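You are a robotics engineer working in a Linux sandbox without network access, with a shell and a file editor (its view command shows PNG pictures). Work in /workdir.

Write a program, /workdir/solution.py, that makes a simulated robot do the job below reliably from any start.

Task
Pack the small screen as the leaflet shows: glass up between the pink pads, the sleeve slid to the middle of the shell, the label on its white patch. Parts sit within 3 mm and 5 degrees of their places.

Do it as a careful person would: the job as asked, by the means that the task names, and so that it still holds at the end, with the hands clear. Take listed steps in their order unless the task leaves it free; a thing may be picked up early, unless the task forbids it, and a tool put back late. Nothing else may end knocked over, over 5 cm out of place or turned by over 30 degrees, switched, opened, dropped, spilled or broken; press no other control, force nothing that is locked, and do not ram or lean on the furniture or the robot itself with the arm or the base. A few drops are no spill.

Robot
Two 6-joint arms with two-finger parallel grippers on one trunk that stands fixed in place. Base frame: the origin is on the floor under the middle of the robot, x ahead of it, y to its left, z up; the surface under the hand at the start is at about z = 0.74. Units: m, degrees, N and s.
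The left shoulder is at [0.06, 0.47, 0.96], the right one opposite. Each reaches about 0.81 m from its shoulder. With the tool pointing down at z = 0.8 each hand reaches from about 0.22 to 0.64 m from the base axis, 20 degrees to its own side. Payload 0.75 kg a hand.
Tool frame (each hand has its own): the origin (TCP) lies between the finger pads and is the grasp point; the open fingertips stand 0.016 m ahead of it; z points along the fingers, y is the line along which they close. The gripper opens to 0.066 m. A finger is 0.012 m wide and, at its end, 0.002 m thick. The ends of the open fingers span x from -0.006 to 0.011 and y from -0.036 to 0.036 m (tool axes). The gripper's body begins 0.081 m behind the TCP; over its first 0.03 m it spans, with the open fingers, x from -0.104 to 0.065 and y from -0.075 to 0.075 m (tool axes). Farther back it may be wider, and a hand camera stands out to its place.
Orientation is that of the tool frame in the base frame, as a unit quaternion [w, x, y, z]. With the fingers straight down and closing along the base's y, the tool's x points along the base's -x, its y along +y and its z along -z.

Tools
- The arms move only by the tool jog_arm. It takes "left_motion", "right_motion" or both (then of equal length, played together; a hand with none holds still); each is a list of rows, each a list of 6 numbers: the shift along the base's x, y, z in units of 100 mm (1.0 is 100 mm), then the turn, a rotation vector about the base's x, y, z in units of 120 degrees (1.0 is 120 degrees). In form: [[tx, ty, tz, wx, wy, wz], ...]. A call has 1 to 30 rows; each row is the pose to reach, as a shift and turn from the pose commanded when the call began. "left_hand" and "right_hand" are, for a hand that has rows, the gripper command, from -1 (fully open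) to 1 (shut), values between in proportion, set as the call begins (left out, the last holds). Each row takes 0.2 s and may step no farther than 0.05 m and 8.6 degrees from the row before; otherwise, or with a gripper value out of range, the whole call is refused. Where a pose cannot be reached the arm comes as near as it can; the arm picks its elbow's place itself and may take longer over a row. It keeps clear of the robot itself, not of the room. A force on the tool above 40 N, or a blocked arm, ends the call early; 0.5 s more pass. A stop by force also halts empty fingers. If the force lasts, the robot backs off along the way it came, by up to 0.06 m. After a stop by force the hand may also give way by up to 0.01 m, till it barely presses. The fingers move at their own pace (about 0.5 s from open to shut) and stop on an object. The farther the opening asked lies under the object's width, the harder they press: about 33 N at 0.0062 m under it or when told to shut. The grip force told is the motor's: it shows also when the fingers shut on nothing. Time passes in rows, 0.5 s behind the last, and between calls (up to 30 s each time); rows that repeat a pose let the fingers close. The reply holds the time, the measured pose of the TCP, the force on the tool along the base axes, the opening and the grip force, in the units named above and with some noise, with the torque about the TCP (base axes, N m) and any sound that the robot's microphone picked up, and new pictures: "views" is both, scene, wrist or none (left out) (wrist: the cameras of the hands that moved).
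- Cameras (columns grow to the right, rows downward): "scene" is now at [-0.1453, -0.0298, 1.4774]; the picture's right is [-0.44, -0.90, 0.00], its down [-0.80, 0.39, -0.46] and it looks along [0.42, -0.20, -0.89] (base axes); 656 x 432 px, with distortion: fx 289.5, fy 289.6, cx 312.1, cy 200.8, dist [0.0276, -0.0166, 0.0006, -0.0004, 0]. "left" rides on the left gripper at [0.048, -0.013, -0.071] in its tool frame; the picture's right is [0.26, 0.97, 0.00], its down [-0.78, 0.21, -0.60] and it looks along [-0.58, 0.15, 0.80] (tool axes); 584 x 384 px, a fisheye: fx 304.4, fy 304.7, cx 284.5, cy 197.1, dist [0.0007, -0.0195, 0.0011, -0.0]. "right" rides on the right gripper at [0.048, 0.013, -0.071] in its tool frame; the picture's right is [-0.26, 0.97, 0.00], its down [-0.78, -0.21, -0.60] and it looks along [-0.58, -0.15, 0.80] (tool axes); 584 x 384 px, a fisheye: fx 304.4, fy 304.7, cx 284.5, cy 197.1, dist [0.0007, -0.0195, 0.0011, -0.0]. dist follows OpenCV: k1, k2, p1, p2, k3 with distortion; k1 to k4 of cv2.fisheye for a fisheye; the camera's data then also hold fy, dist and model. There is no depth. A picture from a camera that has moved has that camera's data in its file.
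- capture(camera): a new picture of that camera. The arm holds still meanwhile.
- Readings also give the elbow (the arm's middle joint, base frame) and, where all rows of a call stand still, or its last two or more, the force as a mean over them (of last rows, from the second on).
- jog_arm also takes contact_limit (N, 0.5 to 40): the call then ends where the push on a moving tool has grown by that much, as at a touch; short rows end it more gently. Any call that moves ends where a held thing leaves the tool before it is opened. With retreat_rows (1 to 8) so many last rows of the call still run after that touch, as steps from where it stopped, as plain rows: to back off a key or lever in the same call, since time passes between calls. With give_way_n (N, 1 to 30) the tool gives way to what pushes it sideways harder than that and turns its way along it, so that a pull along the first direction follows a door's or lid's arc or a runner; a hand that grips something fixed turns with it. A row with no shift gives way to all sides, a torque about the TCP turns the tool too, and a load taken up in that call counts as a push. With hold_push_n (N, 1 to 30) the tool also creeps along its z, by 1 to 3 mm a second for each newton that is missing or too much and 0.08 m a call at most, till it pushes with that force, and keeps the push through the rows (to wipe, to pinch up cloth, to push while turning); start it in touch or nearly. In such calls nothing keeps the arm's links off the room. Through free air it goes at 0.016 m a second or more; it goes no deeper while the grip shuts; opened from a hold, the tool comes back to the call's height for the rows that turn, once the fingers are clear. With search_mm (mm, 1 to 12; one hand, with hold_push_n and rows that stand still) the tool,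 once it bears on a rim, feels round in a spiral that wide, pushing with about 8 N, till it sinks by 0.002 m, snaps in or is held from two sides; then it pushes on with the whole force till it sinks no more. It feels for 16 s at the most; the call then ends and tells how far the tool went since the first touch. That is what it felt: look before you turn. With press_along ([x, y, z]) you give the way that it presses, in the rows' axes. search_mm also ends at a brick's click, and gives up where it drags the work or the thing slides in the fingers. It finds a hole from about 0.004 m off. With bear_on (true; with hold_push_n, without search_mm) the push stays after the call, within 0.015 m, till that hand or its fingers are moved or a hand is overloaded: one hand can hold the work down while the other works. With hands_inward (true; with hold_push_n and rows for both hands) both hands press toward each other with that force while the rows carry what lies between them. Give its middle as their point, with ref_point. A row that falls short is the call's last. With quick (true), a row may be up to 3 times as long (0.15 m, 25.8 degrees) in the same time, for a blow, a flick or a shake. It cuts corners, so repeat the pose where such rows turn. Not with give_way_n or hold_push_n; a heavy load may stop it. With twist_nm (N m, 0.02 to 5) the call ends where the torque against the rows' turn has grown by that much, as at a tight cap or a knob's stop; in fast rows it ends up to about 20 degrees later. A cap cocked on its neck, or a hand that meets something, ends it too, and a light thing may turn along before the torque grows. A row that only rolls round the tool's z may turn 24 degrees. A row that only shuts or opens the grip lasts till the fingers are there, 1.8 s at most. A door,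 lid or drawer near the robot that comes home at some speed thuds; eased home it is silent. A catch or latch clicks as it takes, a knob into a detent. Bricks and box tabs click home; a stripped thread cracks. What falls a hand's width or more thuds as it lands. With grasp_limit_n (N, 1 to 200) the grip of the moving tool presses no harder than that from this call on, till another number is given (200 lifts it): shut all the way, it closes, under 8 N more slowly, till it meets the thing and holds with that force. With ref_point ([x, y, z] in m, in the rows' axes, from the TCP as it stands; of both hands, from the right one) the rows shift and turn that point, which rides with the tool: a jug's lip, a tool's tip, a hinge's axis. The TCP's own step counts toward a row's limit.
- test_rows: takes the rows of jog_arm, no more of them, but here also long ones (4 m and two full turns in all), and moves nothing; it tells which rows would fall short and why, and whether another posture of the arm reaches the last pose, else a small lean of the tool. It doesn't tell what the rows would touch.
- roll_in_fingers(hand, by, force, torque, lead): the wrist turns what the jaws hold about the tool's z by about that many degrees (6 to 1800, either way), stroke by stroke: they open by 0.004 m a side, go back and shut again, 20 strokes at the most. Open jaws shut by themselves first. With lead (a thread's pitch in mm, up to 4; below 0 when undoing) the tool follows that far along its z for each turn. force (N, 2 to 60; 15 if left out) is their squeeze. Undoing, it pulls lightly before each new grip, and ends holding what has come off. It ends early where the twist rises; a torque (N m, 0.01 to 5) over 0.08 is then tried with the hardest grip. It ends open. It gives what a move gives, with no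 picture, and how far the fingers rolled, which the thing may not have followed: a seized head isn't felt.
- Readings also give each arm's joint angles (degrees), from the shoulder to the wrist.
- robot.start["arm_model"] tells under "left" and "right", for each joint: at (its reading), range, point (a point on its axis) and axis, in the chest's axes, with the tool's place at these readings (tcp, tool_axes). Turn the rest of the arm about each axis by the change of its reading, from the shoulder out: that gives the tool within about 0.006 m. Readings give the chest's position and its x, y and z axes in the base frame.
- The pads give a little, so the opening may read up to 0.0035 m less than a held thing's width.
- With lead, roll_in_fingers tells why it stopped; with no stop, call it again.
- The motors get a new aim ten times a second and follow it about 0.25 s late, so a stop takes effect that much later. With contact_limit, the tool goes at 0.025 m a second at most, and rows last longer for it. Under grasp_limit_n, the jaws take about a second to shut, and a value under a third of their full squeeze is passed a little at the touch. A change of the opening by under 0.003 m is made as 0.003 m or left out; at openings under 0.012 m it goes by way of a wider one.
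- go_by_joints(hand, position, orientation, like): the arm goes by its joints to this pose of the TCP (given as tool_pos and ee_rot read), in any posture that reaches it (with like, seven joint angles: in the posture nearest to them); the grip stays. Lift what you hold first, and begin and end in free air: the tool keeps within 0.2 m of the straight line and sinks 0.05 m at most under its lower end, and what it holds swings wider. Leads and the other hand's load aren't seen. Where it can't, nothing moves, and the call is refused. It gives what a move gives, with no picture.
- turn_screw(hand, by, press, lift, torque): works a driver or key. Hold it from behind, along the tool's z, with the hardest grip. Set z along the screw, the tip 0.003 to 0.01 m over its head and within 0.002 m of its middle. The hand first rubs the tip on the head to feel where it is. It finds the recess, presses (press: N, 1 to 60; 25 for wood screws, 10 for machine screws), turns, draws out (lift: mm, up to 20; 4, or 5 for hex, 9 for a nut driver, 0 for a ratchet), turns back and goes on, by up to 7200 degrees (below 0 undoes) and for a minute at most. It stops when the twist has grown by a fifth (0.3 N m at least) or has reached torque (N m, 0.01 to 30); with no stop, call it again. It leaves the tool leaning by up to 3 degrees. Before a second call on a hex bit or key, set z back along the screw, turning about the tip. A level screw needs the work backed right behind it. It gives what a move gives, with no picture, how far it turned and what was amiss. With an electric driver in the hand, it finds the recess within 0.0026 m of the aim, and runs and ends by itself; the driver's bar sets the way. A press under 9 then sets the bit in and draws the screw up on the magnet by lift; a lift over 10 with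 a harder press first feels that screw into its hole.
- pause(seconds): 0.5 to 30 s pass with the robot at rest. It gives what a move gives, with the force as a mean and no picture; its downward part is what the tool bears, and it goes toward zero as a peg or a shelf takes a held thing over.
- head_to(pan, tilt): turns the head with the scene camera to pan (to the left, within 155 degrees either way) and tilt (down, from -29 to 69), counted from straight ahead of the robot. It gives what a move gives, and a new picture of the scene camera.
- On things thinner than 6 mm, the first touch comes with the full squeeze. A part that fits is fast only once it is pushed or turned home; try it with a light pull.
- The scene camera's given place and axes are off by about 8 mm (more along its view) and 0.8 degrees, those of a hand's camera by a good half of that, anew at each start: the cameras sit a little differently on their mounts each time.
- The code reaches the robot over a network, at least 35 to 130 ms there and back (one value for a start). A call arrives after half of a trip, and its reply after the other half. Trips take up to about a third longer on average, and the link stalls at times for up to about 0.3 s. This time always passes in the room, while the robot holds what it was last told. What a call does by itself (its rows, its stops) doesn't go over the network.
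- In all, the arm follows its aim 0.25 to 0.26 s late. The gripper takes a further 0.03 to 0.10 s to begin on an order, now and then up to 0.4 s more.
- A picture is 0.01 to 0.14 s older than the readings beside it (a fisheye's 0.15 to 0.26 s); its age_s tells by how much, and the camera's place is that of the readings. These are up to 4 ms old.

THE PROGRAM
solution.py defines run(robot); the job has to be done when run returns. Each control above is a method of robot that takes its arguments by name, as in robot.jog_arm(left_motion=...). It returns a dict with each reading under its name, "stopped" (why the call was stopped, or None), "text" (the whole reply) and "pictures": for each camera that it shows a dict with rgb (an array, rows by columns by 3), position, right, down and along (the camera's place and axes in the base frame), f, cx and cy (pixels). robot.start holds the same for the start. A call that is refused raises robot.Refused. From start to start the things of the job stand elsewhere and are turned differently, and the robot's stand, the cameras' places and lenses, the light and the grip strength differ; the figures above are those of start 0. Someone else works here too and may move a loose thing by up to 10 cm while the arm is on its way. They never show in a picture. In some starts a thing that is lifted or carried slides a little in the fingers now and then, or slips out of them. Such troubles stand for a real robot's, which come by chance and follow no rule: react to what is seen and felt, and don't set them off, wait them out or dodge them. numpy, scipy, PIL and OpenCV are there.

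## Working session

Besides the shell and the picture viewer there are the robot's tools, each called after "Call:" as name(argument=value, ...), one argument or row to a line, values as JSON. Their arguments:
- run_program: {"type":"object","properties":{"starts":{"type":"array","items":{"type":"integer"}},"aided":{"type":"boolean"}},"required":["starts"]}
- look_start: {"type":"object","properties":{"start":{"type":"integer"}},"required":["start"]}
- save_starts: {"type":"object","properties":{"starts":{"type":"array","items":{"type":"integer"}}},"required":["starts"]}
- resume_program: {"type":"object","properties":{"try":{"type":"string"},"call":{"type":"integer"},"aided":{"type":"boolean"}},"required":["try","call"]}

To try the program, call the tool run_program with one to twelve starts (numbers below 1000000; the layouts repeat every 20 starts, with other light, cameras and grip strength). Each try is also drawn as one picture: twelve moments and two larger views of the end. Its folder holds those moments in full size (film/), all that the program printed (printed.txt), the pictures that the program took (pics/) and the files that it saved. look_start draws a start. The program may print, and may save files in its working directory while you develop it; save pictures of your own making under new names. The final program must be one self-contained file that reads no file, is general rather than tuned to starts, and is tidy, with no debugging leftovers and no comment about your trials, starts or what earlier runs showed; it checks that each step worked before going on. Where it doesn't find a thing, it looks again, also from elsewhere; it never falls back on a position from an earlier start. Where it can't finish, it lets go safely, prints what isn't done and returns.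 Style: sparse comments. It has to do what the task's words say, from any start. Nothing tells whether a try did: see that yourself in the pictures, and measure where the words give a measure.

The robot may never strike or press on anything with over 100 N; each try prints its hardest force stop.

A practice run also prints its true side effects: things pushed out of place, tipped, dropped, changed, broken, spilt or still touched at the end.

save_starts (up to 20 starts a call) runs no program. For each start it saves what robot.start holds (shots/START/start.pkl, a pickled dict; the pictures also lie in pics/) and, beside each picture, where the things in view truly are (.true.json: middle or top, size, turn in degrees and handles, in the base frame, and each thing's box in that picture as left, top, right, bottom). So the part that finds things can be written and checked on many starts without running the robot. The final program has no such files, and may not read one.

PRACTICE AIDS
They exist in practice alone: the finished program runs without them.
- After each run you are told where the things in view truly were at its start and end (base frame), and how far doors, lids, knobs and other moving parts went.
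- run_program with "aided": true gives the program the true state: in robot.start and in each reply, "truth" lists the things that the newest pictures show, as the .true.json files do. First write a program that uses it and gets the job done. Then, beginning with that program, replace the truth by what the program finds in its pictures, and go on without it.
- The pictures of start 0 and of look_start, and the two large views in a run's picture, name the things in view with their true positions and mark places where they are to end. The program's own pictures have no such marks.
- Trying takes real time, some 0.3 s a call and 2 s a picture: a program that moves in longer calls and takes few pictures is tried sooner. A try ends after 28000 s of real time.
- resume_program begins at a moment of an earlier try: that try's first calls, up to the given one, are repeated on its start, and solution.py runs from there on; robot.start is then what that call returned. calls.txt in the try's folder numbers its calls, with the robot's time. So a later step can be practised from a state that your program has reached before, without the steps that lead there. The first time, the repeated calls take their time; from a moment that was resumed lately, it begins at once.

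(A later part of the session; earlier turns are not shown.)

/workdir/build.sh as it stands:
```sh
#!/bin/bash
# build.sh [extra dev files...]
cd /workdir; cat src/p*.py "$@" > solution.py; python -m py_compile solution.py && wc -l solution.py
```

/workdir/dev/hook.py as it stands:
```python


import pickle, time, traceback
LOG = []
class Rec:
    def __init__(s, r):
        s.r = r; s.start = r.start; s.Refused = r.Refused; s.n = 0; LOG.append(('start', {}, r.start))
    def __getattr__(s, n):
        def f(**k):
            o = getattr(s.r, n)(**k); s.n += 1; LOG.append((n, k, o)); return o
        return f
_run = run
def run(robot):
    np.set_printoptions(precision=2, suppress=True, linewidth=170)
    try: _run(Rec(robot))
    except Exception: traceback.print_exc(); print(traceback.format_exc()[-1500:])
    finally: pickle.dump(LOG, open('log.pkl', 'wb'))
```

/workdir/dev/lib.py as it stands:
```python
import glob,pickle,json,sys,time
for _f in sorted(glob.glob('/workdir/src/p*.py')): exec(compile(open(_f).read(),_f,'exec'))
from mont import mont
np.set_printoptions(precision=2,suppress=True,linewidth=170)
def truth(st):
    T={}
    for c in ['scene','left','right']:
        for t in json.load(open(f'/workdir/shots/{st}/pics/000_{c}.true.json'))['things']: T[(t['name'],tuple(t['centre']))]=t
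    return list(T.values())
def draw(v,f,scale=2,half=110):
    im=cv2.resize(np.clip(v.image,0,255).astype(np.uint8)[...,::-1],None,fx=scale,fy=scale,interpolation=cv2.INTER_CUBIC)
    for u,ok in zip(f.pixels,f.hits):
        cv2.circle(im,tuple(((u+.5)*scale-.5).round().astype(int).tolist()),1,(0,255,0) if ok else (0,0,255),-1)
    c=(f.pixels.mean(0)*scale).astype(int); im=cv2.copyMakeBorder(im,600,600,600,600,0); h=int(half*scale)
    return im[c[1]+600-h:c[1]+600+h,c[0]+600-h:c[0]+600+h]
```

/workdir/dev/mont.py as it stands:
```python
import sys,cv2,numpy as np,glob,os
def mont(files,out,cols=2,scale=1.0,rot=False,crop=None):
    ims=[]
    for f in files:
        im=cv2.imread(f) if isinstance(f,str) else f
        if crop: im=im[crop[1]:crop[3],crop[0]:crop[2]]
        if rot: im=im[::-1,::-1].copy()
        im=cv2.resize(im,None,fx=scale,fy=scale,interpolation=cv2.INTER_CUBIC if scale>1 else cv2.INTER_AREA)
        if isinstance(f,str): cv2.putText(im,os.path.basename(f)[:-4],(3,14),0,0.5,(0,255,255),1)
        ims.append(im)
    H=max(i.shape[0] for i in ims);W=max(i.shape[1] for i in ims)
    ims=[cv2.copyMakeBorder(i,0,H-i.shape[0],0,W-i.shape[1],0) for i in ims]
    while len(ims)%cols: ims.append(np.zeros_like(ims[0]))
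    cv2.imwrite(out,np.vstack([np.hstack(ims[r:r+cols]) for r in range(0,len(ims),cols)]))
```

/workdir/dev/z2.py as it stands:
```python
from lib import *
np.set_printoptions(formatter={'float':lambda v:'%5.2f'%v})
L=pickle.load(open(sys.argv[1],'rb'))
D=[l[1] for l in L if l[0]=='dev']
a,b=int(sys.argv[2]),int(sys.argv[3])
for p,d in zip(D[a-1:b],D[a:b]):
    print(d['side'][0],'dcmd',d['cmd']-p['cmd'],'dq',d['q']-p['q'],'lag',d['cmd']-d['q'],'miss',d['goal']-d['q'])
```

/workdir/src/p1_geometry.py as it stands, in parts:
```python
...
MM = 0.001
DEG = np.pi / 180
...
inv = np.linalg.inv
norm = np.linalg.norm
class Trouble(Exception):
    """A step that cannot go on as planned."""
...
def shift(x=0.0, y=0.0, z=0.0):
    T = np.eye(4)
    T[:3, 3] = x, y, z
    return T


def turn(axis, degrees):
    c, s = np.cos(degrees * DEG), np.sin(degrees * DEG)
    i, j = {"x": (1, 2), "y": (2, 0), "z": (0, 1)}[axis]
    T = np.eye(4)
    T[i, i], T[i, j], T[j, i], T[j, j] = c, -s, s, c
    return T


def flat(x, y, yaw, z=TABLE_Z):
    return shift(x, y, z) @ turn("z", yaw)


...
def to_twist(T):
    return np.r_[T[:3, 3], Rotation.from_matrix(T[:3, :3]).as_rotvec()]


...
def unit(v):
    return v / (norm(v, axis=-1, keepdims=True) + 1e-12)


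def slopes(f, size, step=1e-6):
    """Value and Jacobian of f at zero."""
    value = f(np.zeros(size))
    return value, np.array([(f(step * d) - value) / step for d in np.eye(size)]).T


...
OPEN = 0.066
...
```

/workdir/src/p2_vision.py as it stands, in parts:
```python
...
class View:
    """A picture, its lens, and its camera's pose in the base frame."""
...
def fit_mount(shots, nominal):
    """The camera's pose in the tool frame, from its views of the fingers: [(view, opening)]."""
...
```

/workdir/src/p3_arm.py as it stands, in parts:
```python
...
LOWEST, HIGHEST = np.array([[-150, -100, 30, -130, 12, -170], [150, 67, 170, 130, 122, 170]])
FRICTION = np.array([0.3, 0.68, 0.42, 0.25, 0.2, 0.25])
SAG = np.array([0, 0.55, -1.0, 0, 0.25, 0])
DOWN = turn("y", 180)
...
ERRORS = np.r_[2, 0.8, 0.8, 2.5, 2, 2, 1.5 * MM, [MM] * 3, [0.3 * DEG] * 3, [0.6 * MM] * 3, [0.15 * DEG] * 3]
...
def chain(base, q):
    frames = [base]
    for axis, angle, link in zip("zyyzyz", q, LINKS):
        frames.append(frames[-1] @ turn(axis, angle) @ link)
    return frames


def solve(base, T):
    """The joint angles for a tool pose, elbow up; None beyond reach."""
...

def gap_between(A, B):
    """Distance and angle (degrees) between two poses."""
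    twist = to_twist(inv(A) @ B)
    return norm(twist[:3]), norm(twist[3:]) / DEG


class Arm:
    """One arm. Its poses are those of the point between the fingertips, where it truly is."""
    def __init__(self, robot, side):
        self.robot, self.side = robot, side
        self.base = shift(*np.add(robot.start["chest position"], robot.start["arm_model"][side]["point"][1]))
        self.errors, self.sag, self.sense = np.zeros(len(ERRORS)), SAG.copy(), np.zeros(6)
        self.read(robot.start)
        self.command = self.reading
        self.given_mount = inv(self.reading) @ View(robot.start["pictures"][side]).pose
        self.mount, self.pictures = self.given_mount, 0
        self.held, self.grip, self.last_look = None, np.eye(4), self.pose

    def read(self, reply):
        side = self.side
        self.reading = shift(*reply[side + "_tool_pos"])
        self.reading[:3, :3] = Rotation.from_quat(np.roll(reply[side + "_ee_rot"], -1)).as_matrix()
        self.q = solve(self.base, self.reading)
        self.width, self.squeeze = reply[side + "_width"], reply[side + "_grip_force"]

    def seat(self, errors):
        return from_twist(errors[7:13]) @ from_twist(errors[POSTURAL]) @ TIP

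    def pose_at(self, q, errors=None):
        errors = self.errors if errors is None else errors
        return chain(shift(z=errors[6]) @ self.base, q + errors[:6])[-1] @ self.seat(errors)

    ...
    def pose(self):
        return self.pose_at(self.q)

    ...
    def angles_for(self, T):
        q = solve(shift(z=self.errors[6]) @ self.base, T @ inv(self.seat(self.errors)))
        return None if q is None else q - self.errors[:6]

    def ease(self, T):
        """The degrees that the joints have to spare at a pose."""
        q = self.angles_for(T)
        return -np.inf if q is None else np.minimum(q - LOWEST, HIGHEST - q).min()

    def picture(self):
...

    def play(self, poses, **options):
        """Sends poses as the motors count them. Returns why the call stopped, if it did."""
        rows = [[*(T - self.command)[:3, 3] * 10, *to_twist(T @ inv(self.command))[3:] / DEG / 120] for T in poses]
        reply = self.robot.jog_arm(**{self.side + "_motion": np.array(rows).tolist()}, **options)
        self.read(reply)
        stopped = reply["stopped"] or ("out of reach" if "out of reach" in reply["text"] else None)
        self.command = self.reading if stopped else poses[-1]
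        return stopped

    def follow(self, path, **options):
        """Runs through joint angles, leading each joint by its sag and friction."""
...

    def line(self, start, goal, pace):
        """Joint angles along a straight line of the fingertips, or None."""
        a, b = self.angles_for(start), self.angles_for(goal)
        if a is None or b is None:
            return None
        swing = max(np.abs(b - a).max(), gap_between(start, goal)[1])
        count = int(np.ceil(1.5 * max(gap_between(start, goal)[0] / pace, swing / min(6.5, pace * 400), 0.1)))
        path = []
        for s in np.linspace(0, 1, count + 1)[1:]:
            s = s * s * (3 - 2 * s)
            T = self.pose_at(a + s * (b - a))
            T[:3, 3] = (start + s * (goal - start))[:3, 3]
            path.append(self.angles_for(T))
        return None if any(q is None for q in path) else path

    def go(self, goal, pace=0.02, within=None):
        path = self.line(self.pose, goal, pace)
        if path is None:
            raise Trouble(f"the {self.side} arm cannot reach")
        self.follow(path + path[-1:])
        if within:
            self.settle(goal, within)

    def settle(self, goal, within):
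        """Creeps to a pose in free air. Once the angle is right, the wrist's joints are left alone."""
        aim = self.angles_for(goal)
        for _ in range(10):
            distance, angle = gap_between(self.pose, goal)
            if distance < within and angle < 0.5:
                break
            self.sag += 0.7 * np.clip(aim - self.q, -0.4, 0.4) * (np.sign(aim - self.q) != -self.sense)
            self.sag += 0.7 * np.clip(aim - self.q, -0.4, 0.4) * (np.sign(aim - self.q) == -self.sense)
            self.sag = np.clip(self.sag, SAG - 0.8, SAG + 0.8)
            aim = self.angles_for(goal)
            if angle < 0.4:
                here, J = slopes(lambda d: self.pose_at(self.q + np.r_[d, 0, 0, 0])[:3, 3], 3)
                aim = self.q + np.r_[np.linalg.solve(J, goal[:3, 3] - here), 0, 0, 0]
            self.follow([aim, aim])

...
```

```bash
cd /workdir; cat > dev/x1.py <<'E'


def run(robot):
    arms=[Arm(robot,s) for s in('left','right')]
    for a,sg in zip(arms,(1,-1)):
        r=robot.go_by_joints(hand=a.side,position=a.reading[:3,3].tolist(),orientation=np.roll(Rotation.from_matrix(a.reading[:3,:3]).as_quat(),1).tolist())
        print(r['text'][:400].replace('\n',' | ')); a.read(r); print(to_twist(inv(a.command)@a.reading)*[1e3,1e3,1e3,57,57,57])
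        a.go(flat(0.33,0.5*sg,0,0.98)@DOWN,0.04)
    rng=np.random.default_rng(1)
    for a,sg in zip(arms,(1,-1)):
        k=0
        while k<24:
            G=flat(rng.uniform(.28,.45),sg*rng.uniform(0.0,0.5),0,rng.uniform(.86,.92))@turn('x',rng.uniform(-30,30)*(k%3==2))@turn('y',rng.uniform(-30,10)*(k%3==2))@turn('z',rng.uniform(-110,110))@DOWN
            if a.ease(G)<2: continue
            k+=1; a.go(G,0.04); q0=a.angles_for(G); d=rng.choice([-1,1],6)
            for s in (1.5*d,1.0*d,0.5*d,0*d,0.5*d,1.0*d,1.5*d):
                q=a.q.copy(); a.follow([q0+s]*2)
                LOG.append(('dev',dict(side=a.side,q0=q,q=a.q,cmd=solve(a.base,a.command),goal=q0+s,sag=a.sag.copy(),sense=a.sense.copy()),None))
        a.go(flat(0.33,0.5*sg,0,0.98)@DOWN,0.04)
E
./build.sh dev/x1.py dev/hook.py
```

```text
648 solution.py
```

Call:
run_program(
  starts=[0,2,13],
)

```text
start 0: the program ran to its end; ended at 592 s after 414 calls; force stops 0; side effects: none; picture: runs/007_start0/film.png
truly, at the start (base frame, m): moulded screen shell middle [0.388, -0.142, 0.747], turned -178.0 degrees; foam pad middle [0.439, 0.03, 0.756], turned 17.0 degrees; small phone screen middle [0.41, 0.121, 0.756], turned 17.0 degrees; foam pad middle [0.382, 0.211, 0.756], turned 17.0 degrees; card sleeve middle [0.432, -0.275, 0.749], turned -21.0 degrees; sleeve label middle [0.295, -0.397, 0.785], turned 20.0 degrees; ribbed pad rest middle [0.41, 0.121, 0.747], turned -73.0 degrees; label block middle [0.32, -0.388, 0.762], turned -70.0 degrees; sleeve leaflet middle [0.68, -0.005, 0.873], turned -80.0 degrees
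truly, at the end (base frame, m): moulded screen shell middle [0.388, -0.142, 0.747], turned -178.0 degrees; foam pad middle [0.439, 0.03, 0.756], turned 17.0 degrees; small phone screen middle [0.41, 0.121, 0.756], turned 17.0 degrees; foam pad middle [0.382, 0.211, 0.756], turned 17.0 degrees; card sleeve middle [0.432, -0.275, 0.749], turned -21.0 degrees; sleeve label middle [0.295, -0.397, 0.785], turned 20.0 degrees; label block middle [0.32, -0.388, 0.762], turned -70.0 degrees
t: 0.8 | left_tool_pos: [0.3496, 0.0425, 0.9727] | left_ee_rot: [-0.01, 0.002, 1.0, 0.014] | left_ft_force: [1.2, -0.1, 1.4] | left_torque: [0.04, 0.03, -0.02] | left_width: 0.0659 | left_grip_force: 0.1 | left_joint angles: [55.9, 35.6, 0.0, 53.7, 0.0, 92.6, 55.6] | left_elbow: [0.1848, 0.2851, 1.169] | right_tool_pos: [0.3795, -0.2523, 0.9912] | right_ee_rot: [-0.008, -0.002, 1.0, -0.005] | right_ft_force: [-1.6, -1.
[ 0.34  0.4   4.81 -0.45  0.34 -0.11]
t: 6.0 | left_tool_pos: [0.3355, 0.5003, 0.9925] | left_ee_rot: [-0.01, 0.002, 1.0, 0.001] | left_ft_force: [-1.5, -1.4, -1.2] | left_torque: [-0.02, -0.03, 0.01] | left_width: 0.0659 | left_grip_force: 0.1 | left_joint angles: [-6.1, -13.1, 0.0, 117.2, -0.2, 76.9, -6.4] | left_elbow: [0.05, 0.469, 1.2661] | right_tool_pos: [0.3796, -0.2522, 0.9883] | right_ee_rot: [-0.01, -0.002, 1.0, -0.007] | right_ft_force: [0.1, 0
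[-0.15  0.13  2.9   0.23  0.23  0.  ]

start 2: the program ran to its end; ended at 598 s after 415 calls; force stops 0; side effects: none; picture: runs/007_start2/film.png
truly, at the start (base frame, m): moulded screen shell middle [0.364, -0.063, 0.747], turned -175.0 degrees; foam pad middle [0.393, 0.128, 0.756], turned -22.0 degrees; small phone screen middle [0.427, 0.216, 0.756], turned -22.0 degrees; foam pad middle [0.462, 0.305, 0.756], turned -22.0 degrees; card sleeve middle [0.43, -0.239, 0.749], turned -26.0 degrees; sleeve label middle [0.416, -0.428, 0.785], turned 11.0 degrees; label block middle [0.442, -0.423, 0.762], turned -79.0 degrees; ribbed pad rest middle [0.427, 0.216, 0.747], turned -112.0 degrees; sleeve leaflet middle [0.689, -0.028, 0.873], turned -86.0 degrees
truly, at the end (base frame, m): moulded screen shell middle [0.364, -0.063, 0.747], turned -175.0 degrees; foam pad middle [0.393, 0.128, 0.756], turned -22.0 degrees; small phone screen middle [0.427, 0.216, 0.756], turned -22.0 degrees; foam pad middle [0.462, 0.305, 0.756], turned -22.0 degrees; card sleeve middle [0.43, -0.239, 0.749], turned -26.0 degrees; sleeve label middle [0.416, -0.428, 0.785], turned 11.0 degrees; label block middle [0.442, -0.423, 0.762], turned -79.0 degrees; ribbed pad rest middle [0.427, 0.216, 0.747], turned -112.0 degrees
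t: 0.8 | left_tool_pos: [0.2761, 0.0866, 1.058] | left_ee_rot: [-0.008, 0.002, 1.0, 0.014] | left_ft_force: [-0.1, 0.7, 0.2] | left_torque: [-0.05, 0.0, 0.03] | left_width: 0.0659 | left_grip_force: 0.1 | left_joint angles: [60.6, 17.7, 0.0, 66.6, 0.0, 97.6, 60.3] | left_elbow: [0.1329, 0.3411, 1.228] | right_tool_pos: [0.3625, -0.2067, 1.0174] | right_ee_rot: [-0.009, -0.002, 1.0, -0.007] | right_ft_force: [0.4, 0.1, 
[-0.14 -0.57  3.69 -0.46  0.34  0.  ]
t: 5.6 | left_tool_pos: [0.3348, 0.5006, 0.9913] | left_ee_rot: [-0.011, 0.0, 1.0, 0.001] | left_ft_force: [-2.5, -1.3, -2.0] | left_torque: [-0.03, 0.06, 0.04] | left_width: 0.0659 | left_grip_force: 0.1 | left_joint angles: [-6.2, -13.0, 0.0, 117.4, -0.2, 76.9, -6.2] | left_elbow: [0.0501, 0.469, 1.2661] | right_tool_pos: [0.3629, -0.2067, 1.0146] | right_ee_rot: [-0.011, -0.002, 1.0, -0.009] | right_ft_force: [0.6, 
[-0.45  0.24  2.79  0.23  0.34 -0.  ]

start 13: the program ran to its end; ended at 615 s after 415 calls; force stops 0; side effects: none; picture: runs/007_start13/film.png
truly, at the start (base frame, m): moulded screen shell middle [0.377, -0.078, 0.747], turned 12.0 degrees; foam pad middle [0.314, 0.119, 0.756], turned 14.0 degrees; small phone screen middle [0.291, 0.211, 0.756], turned 14.0 degrees; foam pad middle [0.268, 0.304, 0.756], turned 14.0 degrees; card sleeve middle [0.341, -0.24, 0.749], turned -62.0 degrees; sleeve label middle [0.347, -0.413, 0.785], turned -18.0 degrees; label block middle [0.373, -0.421, 0.762], turned -108.0 degrees; ribbed pad rest middle [0.291, 0.211, 0.747], turned -76.0 degrees; sleeve leaflet middle [0.63, -0.057, 0.873], turned -105.0 degrees
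truly, at the end (base frame, m): moulded screen shell middle [0.377, -0.078, 0.747], turned 12.0 degrees; foam pad middle [0.314, 0.119, 0.756], turned 14.0 degrees; small phone screen middle [0.291, 0.211, 0.756], turned 14.0 degrees; foam pad middle [0.268, 0.304, 0.756], turned 14.0 degrees; card sleeve middle [0.341, -0.24, 0.749], turned -62.0 degrees; sleeve label middle [0.347, -0.413, 0.785], turned -18.0 degrees; label block middle [0.373, -0.421, 0.762], turned -108.0 degrees; ribbed pad rest middle [0.291, 0.211, 0.747], turned -76.0 degrees; sealed ampelvo carton middle [0.717, 0.435, 0.791], turned -93.0 degrees; sealed ampelvo carton middle [0.723, 0.57, 0.791], turned -88.0 degrees
t: 0.8 | left_tool_pos: [0.3461, 0.068, 0.994] | left_ee_rot: [-0.01, 0.002, 1.0, 0.012] | left_ft_force: [-0.6, 0.0, 0.0] | left_torque: [-0.01, 0.06, 0.0] | left_width: 0.066 | left_grip_force: 0.0 | left_joint angles: [54.5, 29.6, 0.0, 60.0, 0.1, 92.2, 54.3] | left_elbow: [0.1762, 0.3072, 1.192] | right_tool_pos: [0.3906, -0.2428, 0.9771] | right_ee_rot: [-0.01, -0.002, 1.0, -0.007] | right_ft_force: [-0.6, -0.7, -0
[ 0.15  0.02  4.5  -0.34  0.46  0.  ]
t: 6.0 | left_tool_pos: [0.3384, 0.5005, 0.9931] | left_ee_rot: [-0.004, 0.001, 1.0, 0.0] | left_ft_force: [-0.1, -1.0, 0.9] | left_torque: [0.02, -0.01, 0.03] | left_width: 0.066 | left_grip_force: 0.1 | left_joint angles: [-6.2, -13.0, 0.0, 117.1, -0.1, 76.4, -6.3] | left_elbow: [0.051, 0.469, 1.2659] | right_tool_pos: [0.3908, -0.2424, 0.9747] | right_ee_rot: [-0.012, -0.002, 1.0, -0.008] | right_ft_force: [-0.1, 0.
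[0.06 0.13 2.4  0.23 0.34 0.  ]
```

```bash
cd /workdir/dev; cat > z3.py <<'E'
from lib import *
np.set_printoptions(formatter={'float':lambda v:'%5.2f'%v})
for st in (0,2,13):
  L=pickle.load(open(f'../runs/007_start{st}/log.pkl','rb'))
  for side in('left','right'):
    D=[l[1] for l in L if l[0]=='dev' and l[1]['side']==side]
    base=shift(0.06,0.47 if side=='left' else -0.47,0.96)
    rows=[]
    for i,d in enumerate(D):
        if i%7 in(0,1,4): continue
        F=chain(base,d['q']); ax=[F[j][:3,2 if c=='z' else 1] for j,c in enumerate('zyyzyz')]; P=[F[j][:3,3] for j in range(6)]
        pts=[F[2][:3,3],F[4][:3,3],F[4][:3,3]+F[6][:3,2]*.1,F[4][:3,3]+F[6][:3,0]*.1]
        tau=np.array([[np.cross(p-P[j],[0,0,-1])@ax[j] for p in pts] for j in range(6)])
        rows.append((d['cmd']-d['q'],d['sense'],tau))
    lag=np.array([r[0] for r in rows]); se=np.array([r[1] for r in rows]); tau=np.array([r[2] for r in rows])
    print(st,side)
    for j in range(6):
        cols={0:[],1:[tau[:,1,0],tau[:,1,1]],2:[tau[:,2,1],tau[:,2,2]-tau[:,2,1],tau[:,2,3]-tau[:,2,1]],3:[tau[:,3,2],tau[:,3,3]],4:[tau[:,4,2],tau[:,4,3]],5:[]}[j]
        A0=np.c_[np.ones(len(lag)),se[:,j]]; x0=np.linalg.lstsq(A0,lag[:,j],rcond=None)[0]
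        A=np.column_stack([A0]+cols); x=np.linalg.lstsq(A,lag[:,j],rcond=None)[0]
        print('  j',j+1,x0,'%.2f'%(lag[:,j]-A0@x0).std(),'|',x,'%.2f'%(lag[:,j]-A@x).std())
E
python z3.py; python z2.py ../runs/007_start0/log.pkl 1 28
```

```text
0 left
  j 1 [-0.03  0.31] 0.09 | [-0.03  0.31] 0.09
  j 2 [-0.60  0.41] 0.50 | [-0.06  0.35 -1.20 -1.17] 0.48
  j 3 [-0.55  0.39] 0.19 | [-0.20  0.39 -1.36 -0.77 -0.41] 0.19
  j 4 [ 0.04  0.11] 0.18 | [ 0.02  0.10 -4.95  0.79] 0.16
  j 5 [-0.04  0.09] 0.19 | [-0.02  0.09 -2.40  0.77] 0.18
  j 6 [-0.05  0.30] 0.22 | [-0.05  0.30] 0.22
0 right
  j 1 [-0.05  0.34] 0.11 | [-0.05  0.34] 0.11
  j 2 [-0.73  0.41] 0.54 | [-0.45  0.33 -4.36  0.74] 0.51
  j 3 [-0.47  0.31] 0.20 | [ 0.37  0.30 -3.19 -3.62 -0.49] 0.19
  j 4 [-0.05  0.14] 0.20 | [-0.01  0.14 -5.33  0.43] 0.18
  j 5 [-0.00  0.04] 0.18 | [ 0.00  0.04 -0.53  0.44] 0.18
  j 6 [-0.03  0.34] 0.20 | [-0.03  0.34] 0.20
2 left
  j 1 [ 0.01  0.23] 0.12 | [ 0.01  0.23] 0.12
  j 2 [-0.58  0.45] 0.48 | [ 0.44  0.40  2.04 -3.42] 0.46
  j 3 [-0.56  0.38] 0.19 | [-0.90  0.37  1.30 -2.92 -0.15] 0.18
  j 4 [-0.02  0.13] 0.18 | [ 0.01  0.12 -4.15 -0.72] 0.16
  j 5 [-0.00  0.08] 0.18 | [ 0.00  0.08 -1.09  0.22] 0.18
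  j 6 [-0.01  0.21] 0.20 | [-0.01  0.21] 0.20
2 right
  j 1 [-0.05  0.29] 0.12 | [-0.05  0.29] 0.12
  j 2 [-0.67  0.44] 0.52 | [-0.24  0.39 -1.16 -0.69] 0.51
  j 3 [-0.56  0.45] 0.23 | [ 0.31  0.45 -3.25 -5.52 -0.03] 0.22
  j 4 [-0.02  0.09] 0.22 | [ 0.01  0.09 -3.80  0.29] 0.21
  j 5 [ 0.05  0.10] 0.19 | [ 0.05  0.10 -1.34  0.24] 0.19
  j 6 [-0.04  0.28] 0.26 | [-0.04  0.28] 0.26
13 left
  j 1 [-0.01  0.30] 0.12 | [-0.01  0.30] 0.12
  j 2 [-0.61  0.39] 0.47 | [-0.64  0.37 -3.07  0.99] 0.46
  j 3 [-0.56  0.39] 0.22 | [ 0.38  0.38 -3.58 -1.78  0.17] 0.21
  j 4 [ 0.03  0.16] 0.19 | [ 0.01  0.15 -5.90  0.69] 0.16
  j 5 [ 0.04  0.11] 0.18 | [ 0.06  0.11 -1.84  0.96] 0.18
  j 6 [-0.00  0.22] 0.22 | [-0.00  0.22] 0.22
13 right
  j 1 [-0.03  0.31] 0.11 | [-0.03  0.31] 0.11
  j 2 [-0.72  0.44] 0.56 | [-0.24  0.35 -4.34  0.25] 0.52
  j 3 [-0.56  0.50] 0.20 | [-0.34  0.50 -0.87 -3.76 -0.46] 0.20
  j 4 [-0.01  0.11] 0.16 | [ 0.01  0.11 -2.01  0.31] 0.16
  j 5 [ 0.05  0.11] 0.18 | [ 0.05  0.11 -5.60  0.38] 0.16
  j 6 [-0.05  0.31] 0.20 | [-0.05  0.31] 0.20
l dcmd [ 1.01 -1.66  1.21  0.92 -0.84 -0.50] dq [ 0.43 -0.66  0.27  0.51 -0.71  0.12] lag [ 0.47 -1.15 -0.13  0.01 -0.04  0.19] miss [ 0.22 -1.13  0.52 -0.20 -0.12 -0.02]
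l dcmd [ 0.50 -0.50  0.50  0.50 -0.50 -0.92] dq [ 0.76 -0.47  0.53  0.19 -0.55 -0.16] lag [ 0.22 -1.19 -0.16  0.32  0.01 -0.57] miss [-0.04 -1.16  0.48  0.10 -0.07 -0.35]
l dcmd [ 0.50 -0.50  0.50  0.50 -0.50 -0.50] dq [ 0.31 -0.64  0.64  0.72 -0.67 -0.92] lag [ 0.41 -1.04 -0.30  0.10  0.18 -0.14] miss [ 0.16 -1.01  0.34 -0.11  0.10  0.07]
l dcmd [-1.01  0.50 -1.21 -0.93  0.84  0.92] dq [-0.28 -0.00 -0.53 -0.76  0.99  0.63] lag [-0.32 -0.54 -0.98 -0.06  0.04  0.15] miss [-0.06 -0.51  0.38  0.15 -0.38 -0.06]
l dcmd [-0.50  0.50 -0.50 -0.50  0.50  0.50] dq [-0.60  0.24 -0.65 -0.39  0.58  0.08] lag [-0.22 -0.27 -0.83 -0.17 -0.04  0.57] miss [ 0.03 -0.25  0.53  0.04 -0.46  0.36]
l dcmd [-0.50  1.66 -0.50 -0.50  0.50  0.50] dq [-0.44  1.50 -0.29 -0.70  0.29  1.03] lag [-0.29 -0.11 -1.04  0.03  0.17  0.05] miss [-0.03 -1.24  0.32  0.24 -0.25 -0.16]
l dcmd [-23.61 -18.27 14.05 -0.00  0.44 -0.60] dq [-23.58 -17.41 12.92  0.30  0.84 -0.24] lag [-0.32 -0.97  0.09 -0.27 -0.23 -0.31] miss [-0.06 -0.95  0.73 -0.06 -0.31 -0.10]
l dcmd [ 1.01  0.50 -0.50  0.92  0.84  0.93] dq [ 0.42  0.04 -0.02  0.39  0.35  0.21] lag [ 0.27 -0.51 -0.39  0.27  0.26  0.40] miss [ 0.02 -0.49  0.25  0.06 -0.16  0.19]
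l dcmd [ 0.50  0.50 -1.21  0.50  0.50  0.50] dq [ 0.32  0.34 -0.82  0.79  0.98  0.51] lag [ 0.45 -0.35 -0.78 -0.02 -0.21  0.39] miss [ 0.20 -0.32  0.58 -0.24 -0.63  0.18]
l dcmd [ 0.50  1.66  0.21  0.50  0.16  0.50] dq [ 0.72  1.40 -0.05  0.37  0.03  0.78] lag [ 0.23 -0.09 -0.52  0.11 -0.09  0.11] miss [-0.02 -1.22  0.12 -0.11 -0.17 -0.10]
l dcmd [-1.01 -1.66  0.50 -0.93 -0.50 -0.92] dq [-0.46 -0.63  0.05 -0.54 -0.00 -0.69] lag [-0.32 -1.12 -0.07 -0.28 -0.58 -0.13] miss [-0.06 -1.09  0.58 -0.07 -0.66  0.09]
l dcmd [-0.50 -0.50  0.50 -0.50 -0.50 -0.50] dq [-0.51 -0.49  0.27 -0.64 -0.84 -0.02] lag [-0.30 -1.13  0.16 -0.14 -0.24 -0.61] miss [-0.05 -1.10  0.80  0.07 -0.32 -0.39]
l dcmd [-0.50 -0.50  0.50 -0.50 -0.50 -0.50] dq [-0.45 -0.65  0.45 -0.37 -0.40 -0.86] lag [-0.36 -0.98  0.21 -0.27 -0.34 -0.24] miss [-0.10 -0.96  0.85 -0.06 -0.42 -0.03]
l dcmd [-26.97 23.54 -26.87  4.53 -13.05 -178.00] dq [-27.45 22.65 -25.52  3.92 -13.27 -178.08] lag [ 0.13 -0.09 -1.15  0.34 -0.12 -0.17] miss [-0.12 -1.22  0.21  0.12 -0.20 -0.38]
l dcmd [-1.01 -1.66  1.21 -0.92  0.84 -0.93] dq [-0.55 -0.23  0.01 -0.44  0.93 -0.91] lag [-0.33 -1.51  0.05 -0.15 -0.21 -0.18] miss [-0.08 -1.48  0.70  0.06 -0.63  0.03]
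l dcmd [-0.50 -0.50  0.50 -0.50  0.16 -0.50] dq [-0.38 -0.71  0.75 -0.80 -0.00 -0.22] lag [-0.45 -1.30 -0.20  0.15 -0.05 -0.47] miss [-0.20 -1.27  0.44  0.36 -0.13 -0.25]
l dcmd [-0.50 -0.50  0.50 -0.50  0.84 -0.50] dq [-0.52 -0.52  0.57 -0.40  0.55 -0.19] lag [-0.43 -1.28 -0.27  0.05  0.24 -0.78] miss [-0.17 -1.25  0.37  0.26 -0.18 -0.57]
l dcmd [ 1.01  0.50 -1.21  0.93 -0.84  0.50] dq [ 0.31 -0.03 -0.41  0.76 -0.46 -0.17] lag [ 0.27 -0.75 -1.07  0.22 -0.14 -0.11] miss [ 0.02 -0.72  0.28  0.01 -0.22  0.10]
l dcmd [ 0.50  0.50 -0.50  0.50 -0.50  0.92] dq [ 0.44  0.04 -0.44  0.42 -0.55  0.73] lag [ 0.33 -0.29 -1.13  0.30 -0.09  0.08] miss [ 0.08 -0.26  0.23  0.08 -0.17 -0.13]
l dcmd [ 0.50  1.66 -0.50  0.50 -0.50  0.50] dq [ 0.45  1.77 -0.80  0.66 -0.19  0.22] lag [ 0.38 -0.40 -0.83  0.13 -0.39  0.36] miss [ 0.12 -1.53  0.53 -0.08 -0.47  0.15]
l dcmd [-5.35 18.66 -32.72 -1.10 34.23 78.65] dq [-4.75 18.39 -32.17 -1.20 33.39 78.67] lag [-0.22 -0.14 -1.38  0.23  0.45  0.34] miss [ 0.03 -1.27 -0.02  0.02  0.03  0.12]
l dcmd [ 1.01 -1.66  1.21 -0.93 -0.84 -0.93] dq [ 0.38  0.01  0.15 -0.59 -0.68 -0.43] lag [ 0.41 -1.81 -0.32 -0.11  0.29 -0.15] miss [ 0.16 -1.78  0.32  0.10  0.21  0.06]
l dcmd [ 0.50 -0.50  0.50 -0.50 -0.50 -0.50] dq [ 0.60 -0.51  0.45 -0.65 -0.32 -0.16] lag [ 0.31 -1.80 -0.27  0.04  0.11 -0.50] miss [ 0.05 -1.77  0.37  0.25  0.03 -0.29]
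l dcmd [ 0.50 -0.50  0.50 -0.50 -0.50 -0.50] dq [ 0.42 -0.47  0.35 -0.28 -0.27 -0.57] lag [ 0.39 -1.83 -0.13 -0.18 -0.12 -0.43] miss [ 0.14 -1.80  0.51  0.04 -0.20 -0.22]
l dcmd [-1.01  0.50 -0.50  0.93  0.84  0.93] dq [-0.33 -0.10  0.18  0.58  0.44  0.11] lag [-0.29 -1.23 -0.80  0.16  0.28  0.38] miss [-0.04 -1.20 -0.16 -0.05 -0.14  0.17]
l dcmd [-0.50  0.50 -1.21  0.50  0.50  0.50] dq [-0.44  0.12 -1.11  0.44  0.82  0.41] lag [-0.35 -0.85 -0.91  0.23 -0.04  0.47] miss [-0.10 -0.82  0.44  0.01 -0.46  0.26]
l dcmd [-0.50  0.50 -0.50  0.50  0.50  0.50] dq [-0.54  0.03 -0.32  0.64  0.29  0.72] lag [-0.32 -0.38 -1.10  0.09  0.17  0.25] miss [-0.06 -0.35  0.26 -0.12 -0.25  0.04]
```

```bash
cd /workdir; cat > dev/x1.py <<'E'


SAG[:]=0,-0.7,-0.55,0,0,0
def run(robot):
    arms=[Arm(robot,s) for s in('left','right')]
    for a,sg in zip(arms,(1,-1)):
        r=robot.go_by_joints(hand=a.side,position=a.reading[:3,3].tolist(),orientation=np.roll(Rotation.from_matrix(a.reading[:3,:3]).as_quat(),1).tolist())
        a.read(r)
        a.go(flat(0.33,0.5*sg,0,0.98)@DOWN,0.04)
    a=arms[0]
    a.go(flat(0.35,0.1,0,0.88)@DOWN,0.04); q0=solve(a.base,a.command)
    for s in np.r_[np.arange(0,3,0.05),np.arange(3,0,-0.05),np.arange(0,3,0.05)]:
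        a.play([chain(a.base,q0+s)[-1]])
        LOG.append(('dev',dict(side=a.side,q=a.q,cmd=solve(a.base,a.command)),None))
E
./build.sh dev/x1.py dev/hook.py
cat > dev/plot.py <<'E'
import cv2,numpy as np
def plot(series,w=460,h=320,title=''):
    im=np.full((h,w,3),255,np.uint8); X=np.concatenate([s[0] for s in series]); Y=np.concatenate([s[1] for s in series])
    x0,x1,y0,y1=X.min(),X.max(),Y.min(),Y.max()
    for (x,y),c in zip(series,[(255,0,0),(0,0,255),(0,150,0),(200,0,200),(0,150,200),(0,0,0)]):
        p=np.c_[40+(np.array(x)-x0)/(x1-x0+1e-9)*(w-50),h-20-(np.array(y)-y0)/(y1-y0+1e-9)*(h-40)].astype(np.int32)
        cv2.polylines(im,[p],False,c,1)
        for u in p: cv2.circle(im,tuple(u.tolist()),2,c,-1)
    for t,u in((f'{y1:.2f}',(0,24)),(f'{y0:.2f}',(0,h-20)),(f'{x0:.2f}',(40,h-4)),(f'{x1:.2f}',(w-60,h-4)),(title,(w//2,12))): cv2.putText(im,t,u,0,0.4,(0,0,0),1)
    return im
E
```

```text
643 solution.py
```

Call:
run_program(
  starts=[0],
)

```text
start 0: the program ran to its end; ended at 156 s after 185 calls; force stops 0; side effects: none; picture: runs/008_start0/film.png
truly, at the start (base frame, m): moulded screen shell middle [0.388, -0.142, 0.747], turned -178.0 degrees; foam pad middle [0.439, 0.03, 0.756], turned 17.0 degrees; small phone screen middle [0.41, 0.121, 0.756], turned 17.0 degrees; foam pad middle [0.382, 0.211, 0.756], turned 17.0 degrees; card sleeve middle [0.432, -0.275, 0.749], turned -21.0 degrees; sleeve label middle [0.295, -0.397, 0.785], turned 20.0 degrees; ribbed pad rest middle [0.41, 0.121, 0.747], turned -73.0 degrees; label block middle [0.32, -0.388, 0.762], turned -70.0 degrees; sleeve leaflet middle [0.68, -0.005, 0.873], turned -80.0 degrees
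truly, at the end (base frame, m): moulded screen shell middle [0.388, -0.142, 0.747], turned -178.0 degrees; foam pad middle [0.439, 0.03, 0.756], turned 17.0 degrees; small phone screen middle [0.41, 0.121, 0.756], turned 17.0 degrees; foam pad middle [0.382, 0.211, 0.756], turned 17.0 degrees; card sleeve middle [0.432, -0.275, 0.749], turned -21.0 degrees; sleeve label middle [0.295, -0.397, 0.785], turned 20.0 degrees; ribbed pad rest middle [0.41, 0.121, 0.747], turned -73.0 degrees; label block middle [0.32, -0.388, 0.762], turned -70.0 degrees; sleeve leaflet middle [0.68, -0.005, 0.873], turned -80.0 degrees
```

```bash
cd /workdir/dev; python - <<'E'
from lib import *
from plot import plot
L=pickle.load(open('../runs/008_start0/log.pkl','rb'))
D=[l[1] for l in L if l[0]=='dev']; c=np.array([d['cmd'] for d in D]); q=np.array([d['q'] for d in D])
mont([plot([(c[k:k+60,j],q[k:k+60,j]) for k in(0,60,120)],title=f'j{j+1}') for j in range(6)],'../v/a.png',3)
E
```

```text
(no output)
```

View /workdir/v/a.png

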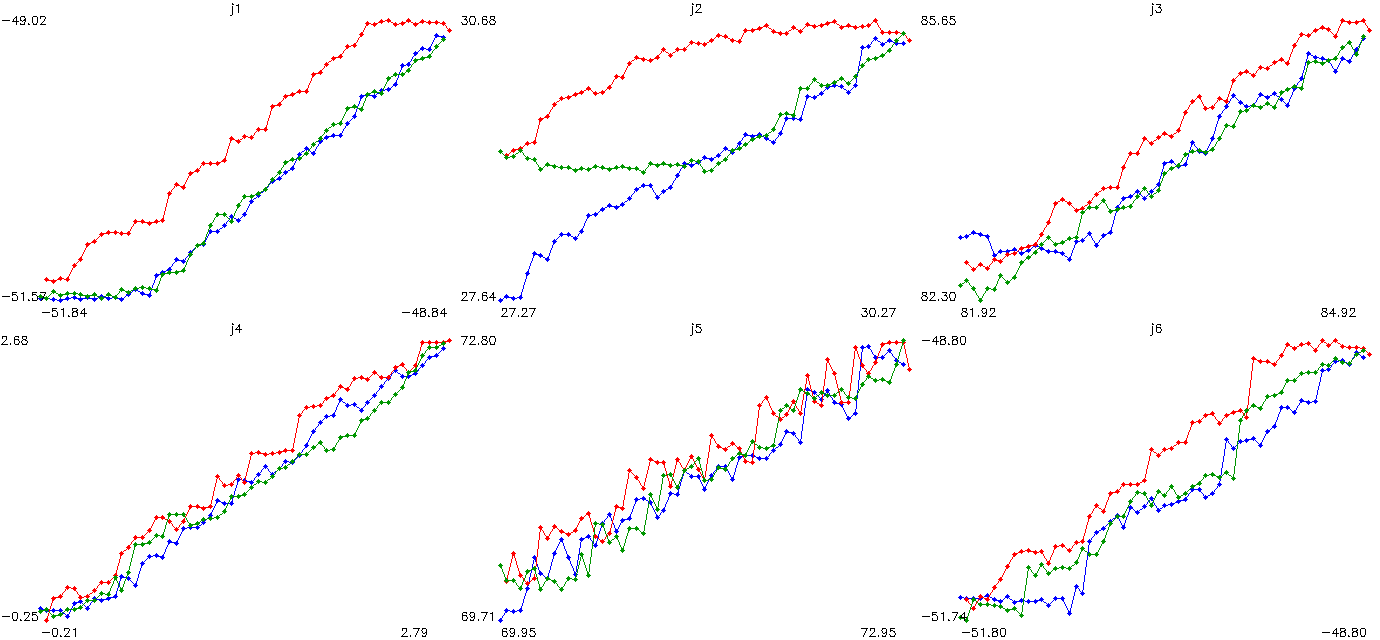

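```bash
cd /workdir/dev; cat > z3.py <<'E'
from lib import *
np.set_printoptions(formatter={'float':lambda v:'%5.2f'%v})
ALL=[]
for st in (0,2,13):
  L=pickle.load(open(f'../runs/007_start{st}/log.pkl','rb'))
  for side in('left','right'):
    D=[l[1] for l in L if l[0]=='dev' and l[1]['side']==side]
    base=shift(0.06,0.47 if side=='left' else -0.47,0.96)
    rows=[]
    for i,d in enumerate(D):
        F=chain(base,d['q']); r=lambda k:norm(F[k][:2,3]-base[:2,3])*np.sign((F[k][:2,3]-base[:2,3])@F[1][:2,0])
        rows.append((d['cmd']-d['q'],d['q']-d['q0'],[r(2),r(4),r(6)]))
    ALL+=rows
    lag,dq,R=[np.array([r[k] for r in rows]) for k in range(3)]
    out=''
    for j in range(6):
        m=np.abs(dq[:,j])>0.3; s=np.sign(dq[m,j]); A=np.c_[np.ones(m.sum()),s]
        if j==1: A=np.c_[A,A*(R[m,1:2]-.43)]
        x=np.linalg.lstsq(A,lag[m,j],rcond=None)[0]; out+=f' j{j+1} {x} %.2f'%(lag[m,j]-A@x).std()
    print(st,side[0],out)
lag,dq,R=[np.array([r[k] for r in ALL]) for k in range(3)]
for j,F in((1,R[:,1:2]-.43),(1,R-R.mean(0)),(2,R[:,1:2]-R[:,:1]-.28),(2,R[:,2:3]-R[:,:1]-.28)):
    m=np.abs(dq[:,j])>0.3; s=np.sign(dq[m,j]); A=np.c_[np.ones(m.sum()),s,F[m],F[m]*s[:,None]]
    x=np.linalg.lstsq(A,lag[m,j],rcond=None)[0]; print(j+1,x,(lag[m,j]-A@x).std())
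E
python z3.py
```

```text
0 l  j1 [-0.03  0.28] 0.10 j2 [-0.95  0.65 -2.43  1.23] 0.12 j3 [-0.55  0.40] 0.16 j4 [ 0.04  0.11] 0.18 j5 [-0.02  0.07] 0.20 j6 [-0.03  0.23] 0.20
0 r  j1 [-0.04  0.32] 0.11 j2 [-1.12  0.59 -2.91  0.84] 0.14 j3 [-0.46  0.34] 0.17 j4 [-0.05  0.13] 0.18 j5 [ 0.02  0.04] 0.18 j6 [-0.01  0.29] 0.18
2 l  j1 [ 0.02  0.19] 0.12 j2 [-1.04  0.67 -3.24  1.51] 0.13 j3 [-0.55  0.39] 0.19 j4 [-0.01  0.10] 0.17 j5 [ 0.01  0.05] 0.21 j6 [-0.00  0.15] 0.17
2 r  j1 [-0.04  0.28] 0.13 j2 [-1.06  0.60 -3.16  0.58] 0.14 j3 [-0.55  0.44] 0.21 j4 [-0.01  0.08] 0.24 j5 [ 0.05  0.07] 0.20 j6 [-0.07  0.26] 0.31
13 l  j1 [-0.01  0.29] 0.11 j2 [-0.99  0.58 -2.73  0.48] 0.14 j3 [-0.56  0.39] 0.21 j4 [ 0.02  0.13] 0.17 j5 [ 0.02  0.06] 0.19 j6 [-0.02  0.18] 0.19
13 r  j1 [-0.02  0.29] 0.11 j2 [-1.10  0.67 -3.26  1.58] 0.13 j3 [-0.55  0.47] 0.20 j4 [-0.03  0.09] 0.20 j5 [ 0.06  0.06] 0.20 j6 [-0.03  0.27] 0.26
2 [-1.05  0.62 -3.11  1.04] 0.1443735451768563
2 [-0.95  0.59 -0.88 -1.97 -0.43  0.80  0.23  0.17] 0.14214976705660684
3 [-0.57  0.39 -1.68 -0.82] 0.1962227498422374
3 [-0.56  0.40 -1.62 -0.79] 0.19345013985692167
```

```bash
cd /workdir; python - <<'E'
s=open('src/p3_arm.py').read()
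a=s.index('FRICTION = '); b=s.index('DOWN = ')
s=s[:a]+'SIGNS = {"left": np.array([-1, 1, 1, -1, 1, -1]), "right": np.ones(6)}\n'+s[b:]
s=s.replace('''def gap_between(A, B):''','''def sag_and_friction(q):
    """By how many degrees a joint's command has to lead it: always, and in the sense of its motion."""
    radius = chain(np.eye(4), [0, *q[1:4]])[-1][0, 3]
    return np.array([0, 0.28 - 3.1 * radius, -0.56, 0, 0, 0]), np.array([0.28, 0.19 + radius, 0.4, 0.11, 0.06, 0.22])


def gap_between(A, B):''')
a=s.index('        self.errors, self.sag, self.sense'); b=s.index('    def seat(')
s=s[:a]+'''        self.errors = np.zeros(len(ERRORS))
        self.read(robot.start)
        self.given_mount = inv(self.reading) @ View(robot.start["pictures"][side]).pose
        self.mount, self.pictures = self.given_mount, 0
        self.held, self.grip, self.last_look = None, np.eye(4), self.pose
        # Rows count from the commanded pose, which only an absolute move makes known.
        self.command = self.reading
        self.read(robot.go_by_joints(hand=side, position=list(robot.start[side + "_tool_pos"]),
                                     orientation=list(robot.start[side + "_ee_rot"])))

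    def read(self, reply):
        side = self.side
        q = np.delete(reply[side + "_joint angles"], 2) * SIGNS[side]
        self.reading = chain(self.base, q)[-1]
        self.reading[:3, 3] = reply[side + "_tool_pos"]
        self.q = solve(self.base, self.reading)
        self.width, self.squeeze = reply[side + "_width"], reply[side + "_grip_force"]

'''+s[b:]
a=s.index('    def play('); b=s.index('    def line(')
s=s[:a]+'''    def play(self, commands, **options):
        """Sends joint commands as rows of tool poses."""
        poses = [chain(self.base, q)[-1] for q in commands]
        rows = [[*(T - self.command)[:3, 3] * 10, *to_twist(T @ inv(self.command))[3:] / DEG / 120] for T in poses]
        reply = self.robot.jog_arm(**{self.side + "_motion": np.array(rows).tolist()}, **options)
        self.read(reply)
        stopped = reply["stopped"] or ("out of reach" if "out of reach" in reply["text"] else None)
        self.command = self.reading if stopped else poses[-1]
        if stopped:
            raise Trouble(f"the {self.side} arm was stopped: {stopped}")

    def follow(self, path, **options):
        """Runs through joint angles. A joint that need not move keeps its command."""
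        commands, before = [solve(self.base, self.command)], self.q
        for q in path:
            sag, friction = sag_and_friction(q)
            moved = np.abs(q - before) > 0.06
            commands.append(np.where(moved, q + sag + 0.9 * friction * np.sign(q - before), commands[-1]))
            before = np.where(moved, q, before)
        for i in range(1, len(commands), 20):
            self.play(commands[i:i + 20], **options)

'''+s[b:]
a=s.index('    def settle(')
s=s[:a]+'''    def step_to(self, point):
        """The change of the three big joints that takes the fingertips to a point nearby."""
        here, J = slopes(lambda d: self.pose_at(self.q + np.r_[d, 0, 0, 0])[:3, 3], 3)
        return np.r_[np.linalg.solve(J, point - here), 0, 0, 0]

    def settle(self, goal, within):
        """Creeps to a pose in free air. The wrist moves in jerks, so it rests once its angle is right."""
        for _ in range(20):
            distance, angle = gap_between(self.pose, goal)
            if distance < within and angle < 0.7:
                break
            miss = self.step_to(goal[:3, 3]) if angle < 0.6 else self.angles_for(goal) - self.q
            miss[np.abs(miss) < np.r_[[50 * within] * 3, [0.25] * 3]] = 0
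            command, (sag, friction) = solve(self.base, self.command), sag_and_friction(self.q)
            slack = np.maximum(0.8 * friction - np.sign(miss) * (command - self.q - sag), 0)
            self.play([command + 0.8 * miss + np.sign(miss) * slack] * 2)

    def nudge(self, point, pace=2 * MM):
        """A short straight move of the fingertips with the wrist at rest."""
        count = int(norm(point - self.pose[:3, 3]) / pace) + 1
        step = self.step_to(point)
        self.follow([self.q + step * min(1, (i + 1) / count) for i in range(count + 1)])

    def open_to(self, width, force=None):
        options = {self.side + "_hand": 1 - 2 * width / OPEN, **({"grasp_limit_n": force} if force else {})}
        self.play([solve(self.base, self.command)] * (8 if force else 3), **options)
'''
open('src/p3_arm.py','w').write(s)
E
cat > dev/x1.py <<'E'


def run(robot):
    arms=[Arm(robot,s) for s in('left','right')]
    for a,sg in zip(arms,(1,-1)):
        a.go(flat(0.33,0.5*sg,0,0.98)@DOWN,0.04,within=0.002)
        shots=[]
        for w in (0.066,0.045,0.02,0.066):
            a.open_to(w); shots.append((a.picture(),a.width))
        m,q=fit_mount(shots,a.given_mount); print(a.side,to_twist(inv(a.given_mount)@m)*[1e3,1e3,1e3,57,57,57],q)
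    robot.head_to(pan=0,tilt=52)
    rng=np.random.default_rng(1)
    for a,sg in zip(arms,(1,-1)):
        play=a.play
        def p(poses,a=a,play=play,**k):
            r=play(poses,**k); H.append((a.pose[:3,3]-G[:3,3])*1000); LOG.append(('dev',dict(side=a.side,q=a.q,cmd=solve(a.base,a.command),goal=a.angles_for(G)),None)); return r
        a.play=p
        for k in range(8):
            c=flat(rng.uniform(.3,.4),sg*rng.uniform(0.03,0.35),rng.uniform(-60,60),0.85)
            for dz,pace in((0.03,0.04),(0.004,0.008)):
                G=shift(*(rng.normal(size=2)*dz*0.04),dz)@c@DOWN; H=[]
                a.go(G,pace,within=0.0004 if dz<.01 else .001)
                print(a.side,k,dz,len(H),' '.join('%.1f'%norm(h) for h in H),'first',H[0],'ang %.2f'%gap_between(a.pose,G)[1])
            G=c@DOWN; H=[]; a.nudge(G[:3,3]); r=unit(G[:2,3]-a.base[:2,3]); e=H[-1]; print('    nudge radial %.2f tang %.2f z %.2f'%(e[:2]@r,e[0]*r[1]-e[1]*r[0],e[2]))
        a.play=play
        a.go(flat(0.33,0.5*sg,0,0.98)@DOWN,0.04)
E
./build.sh dev/x1.py dev/hook.py
```

```text
672 solution.py
```

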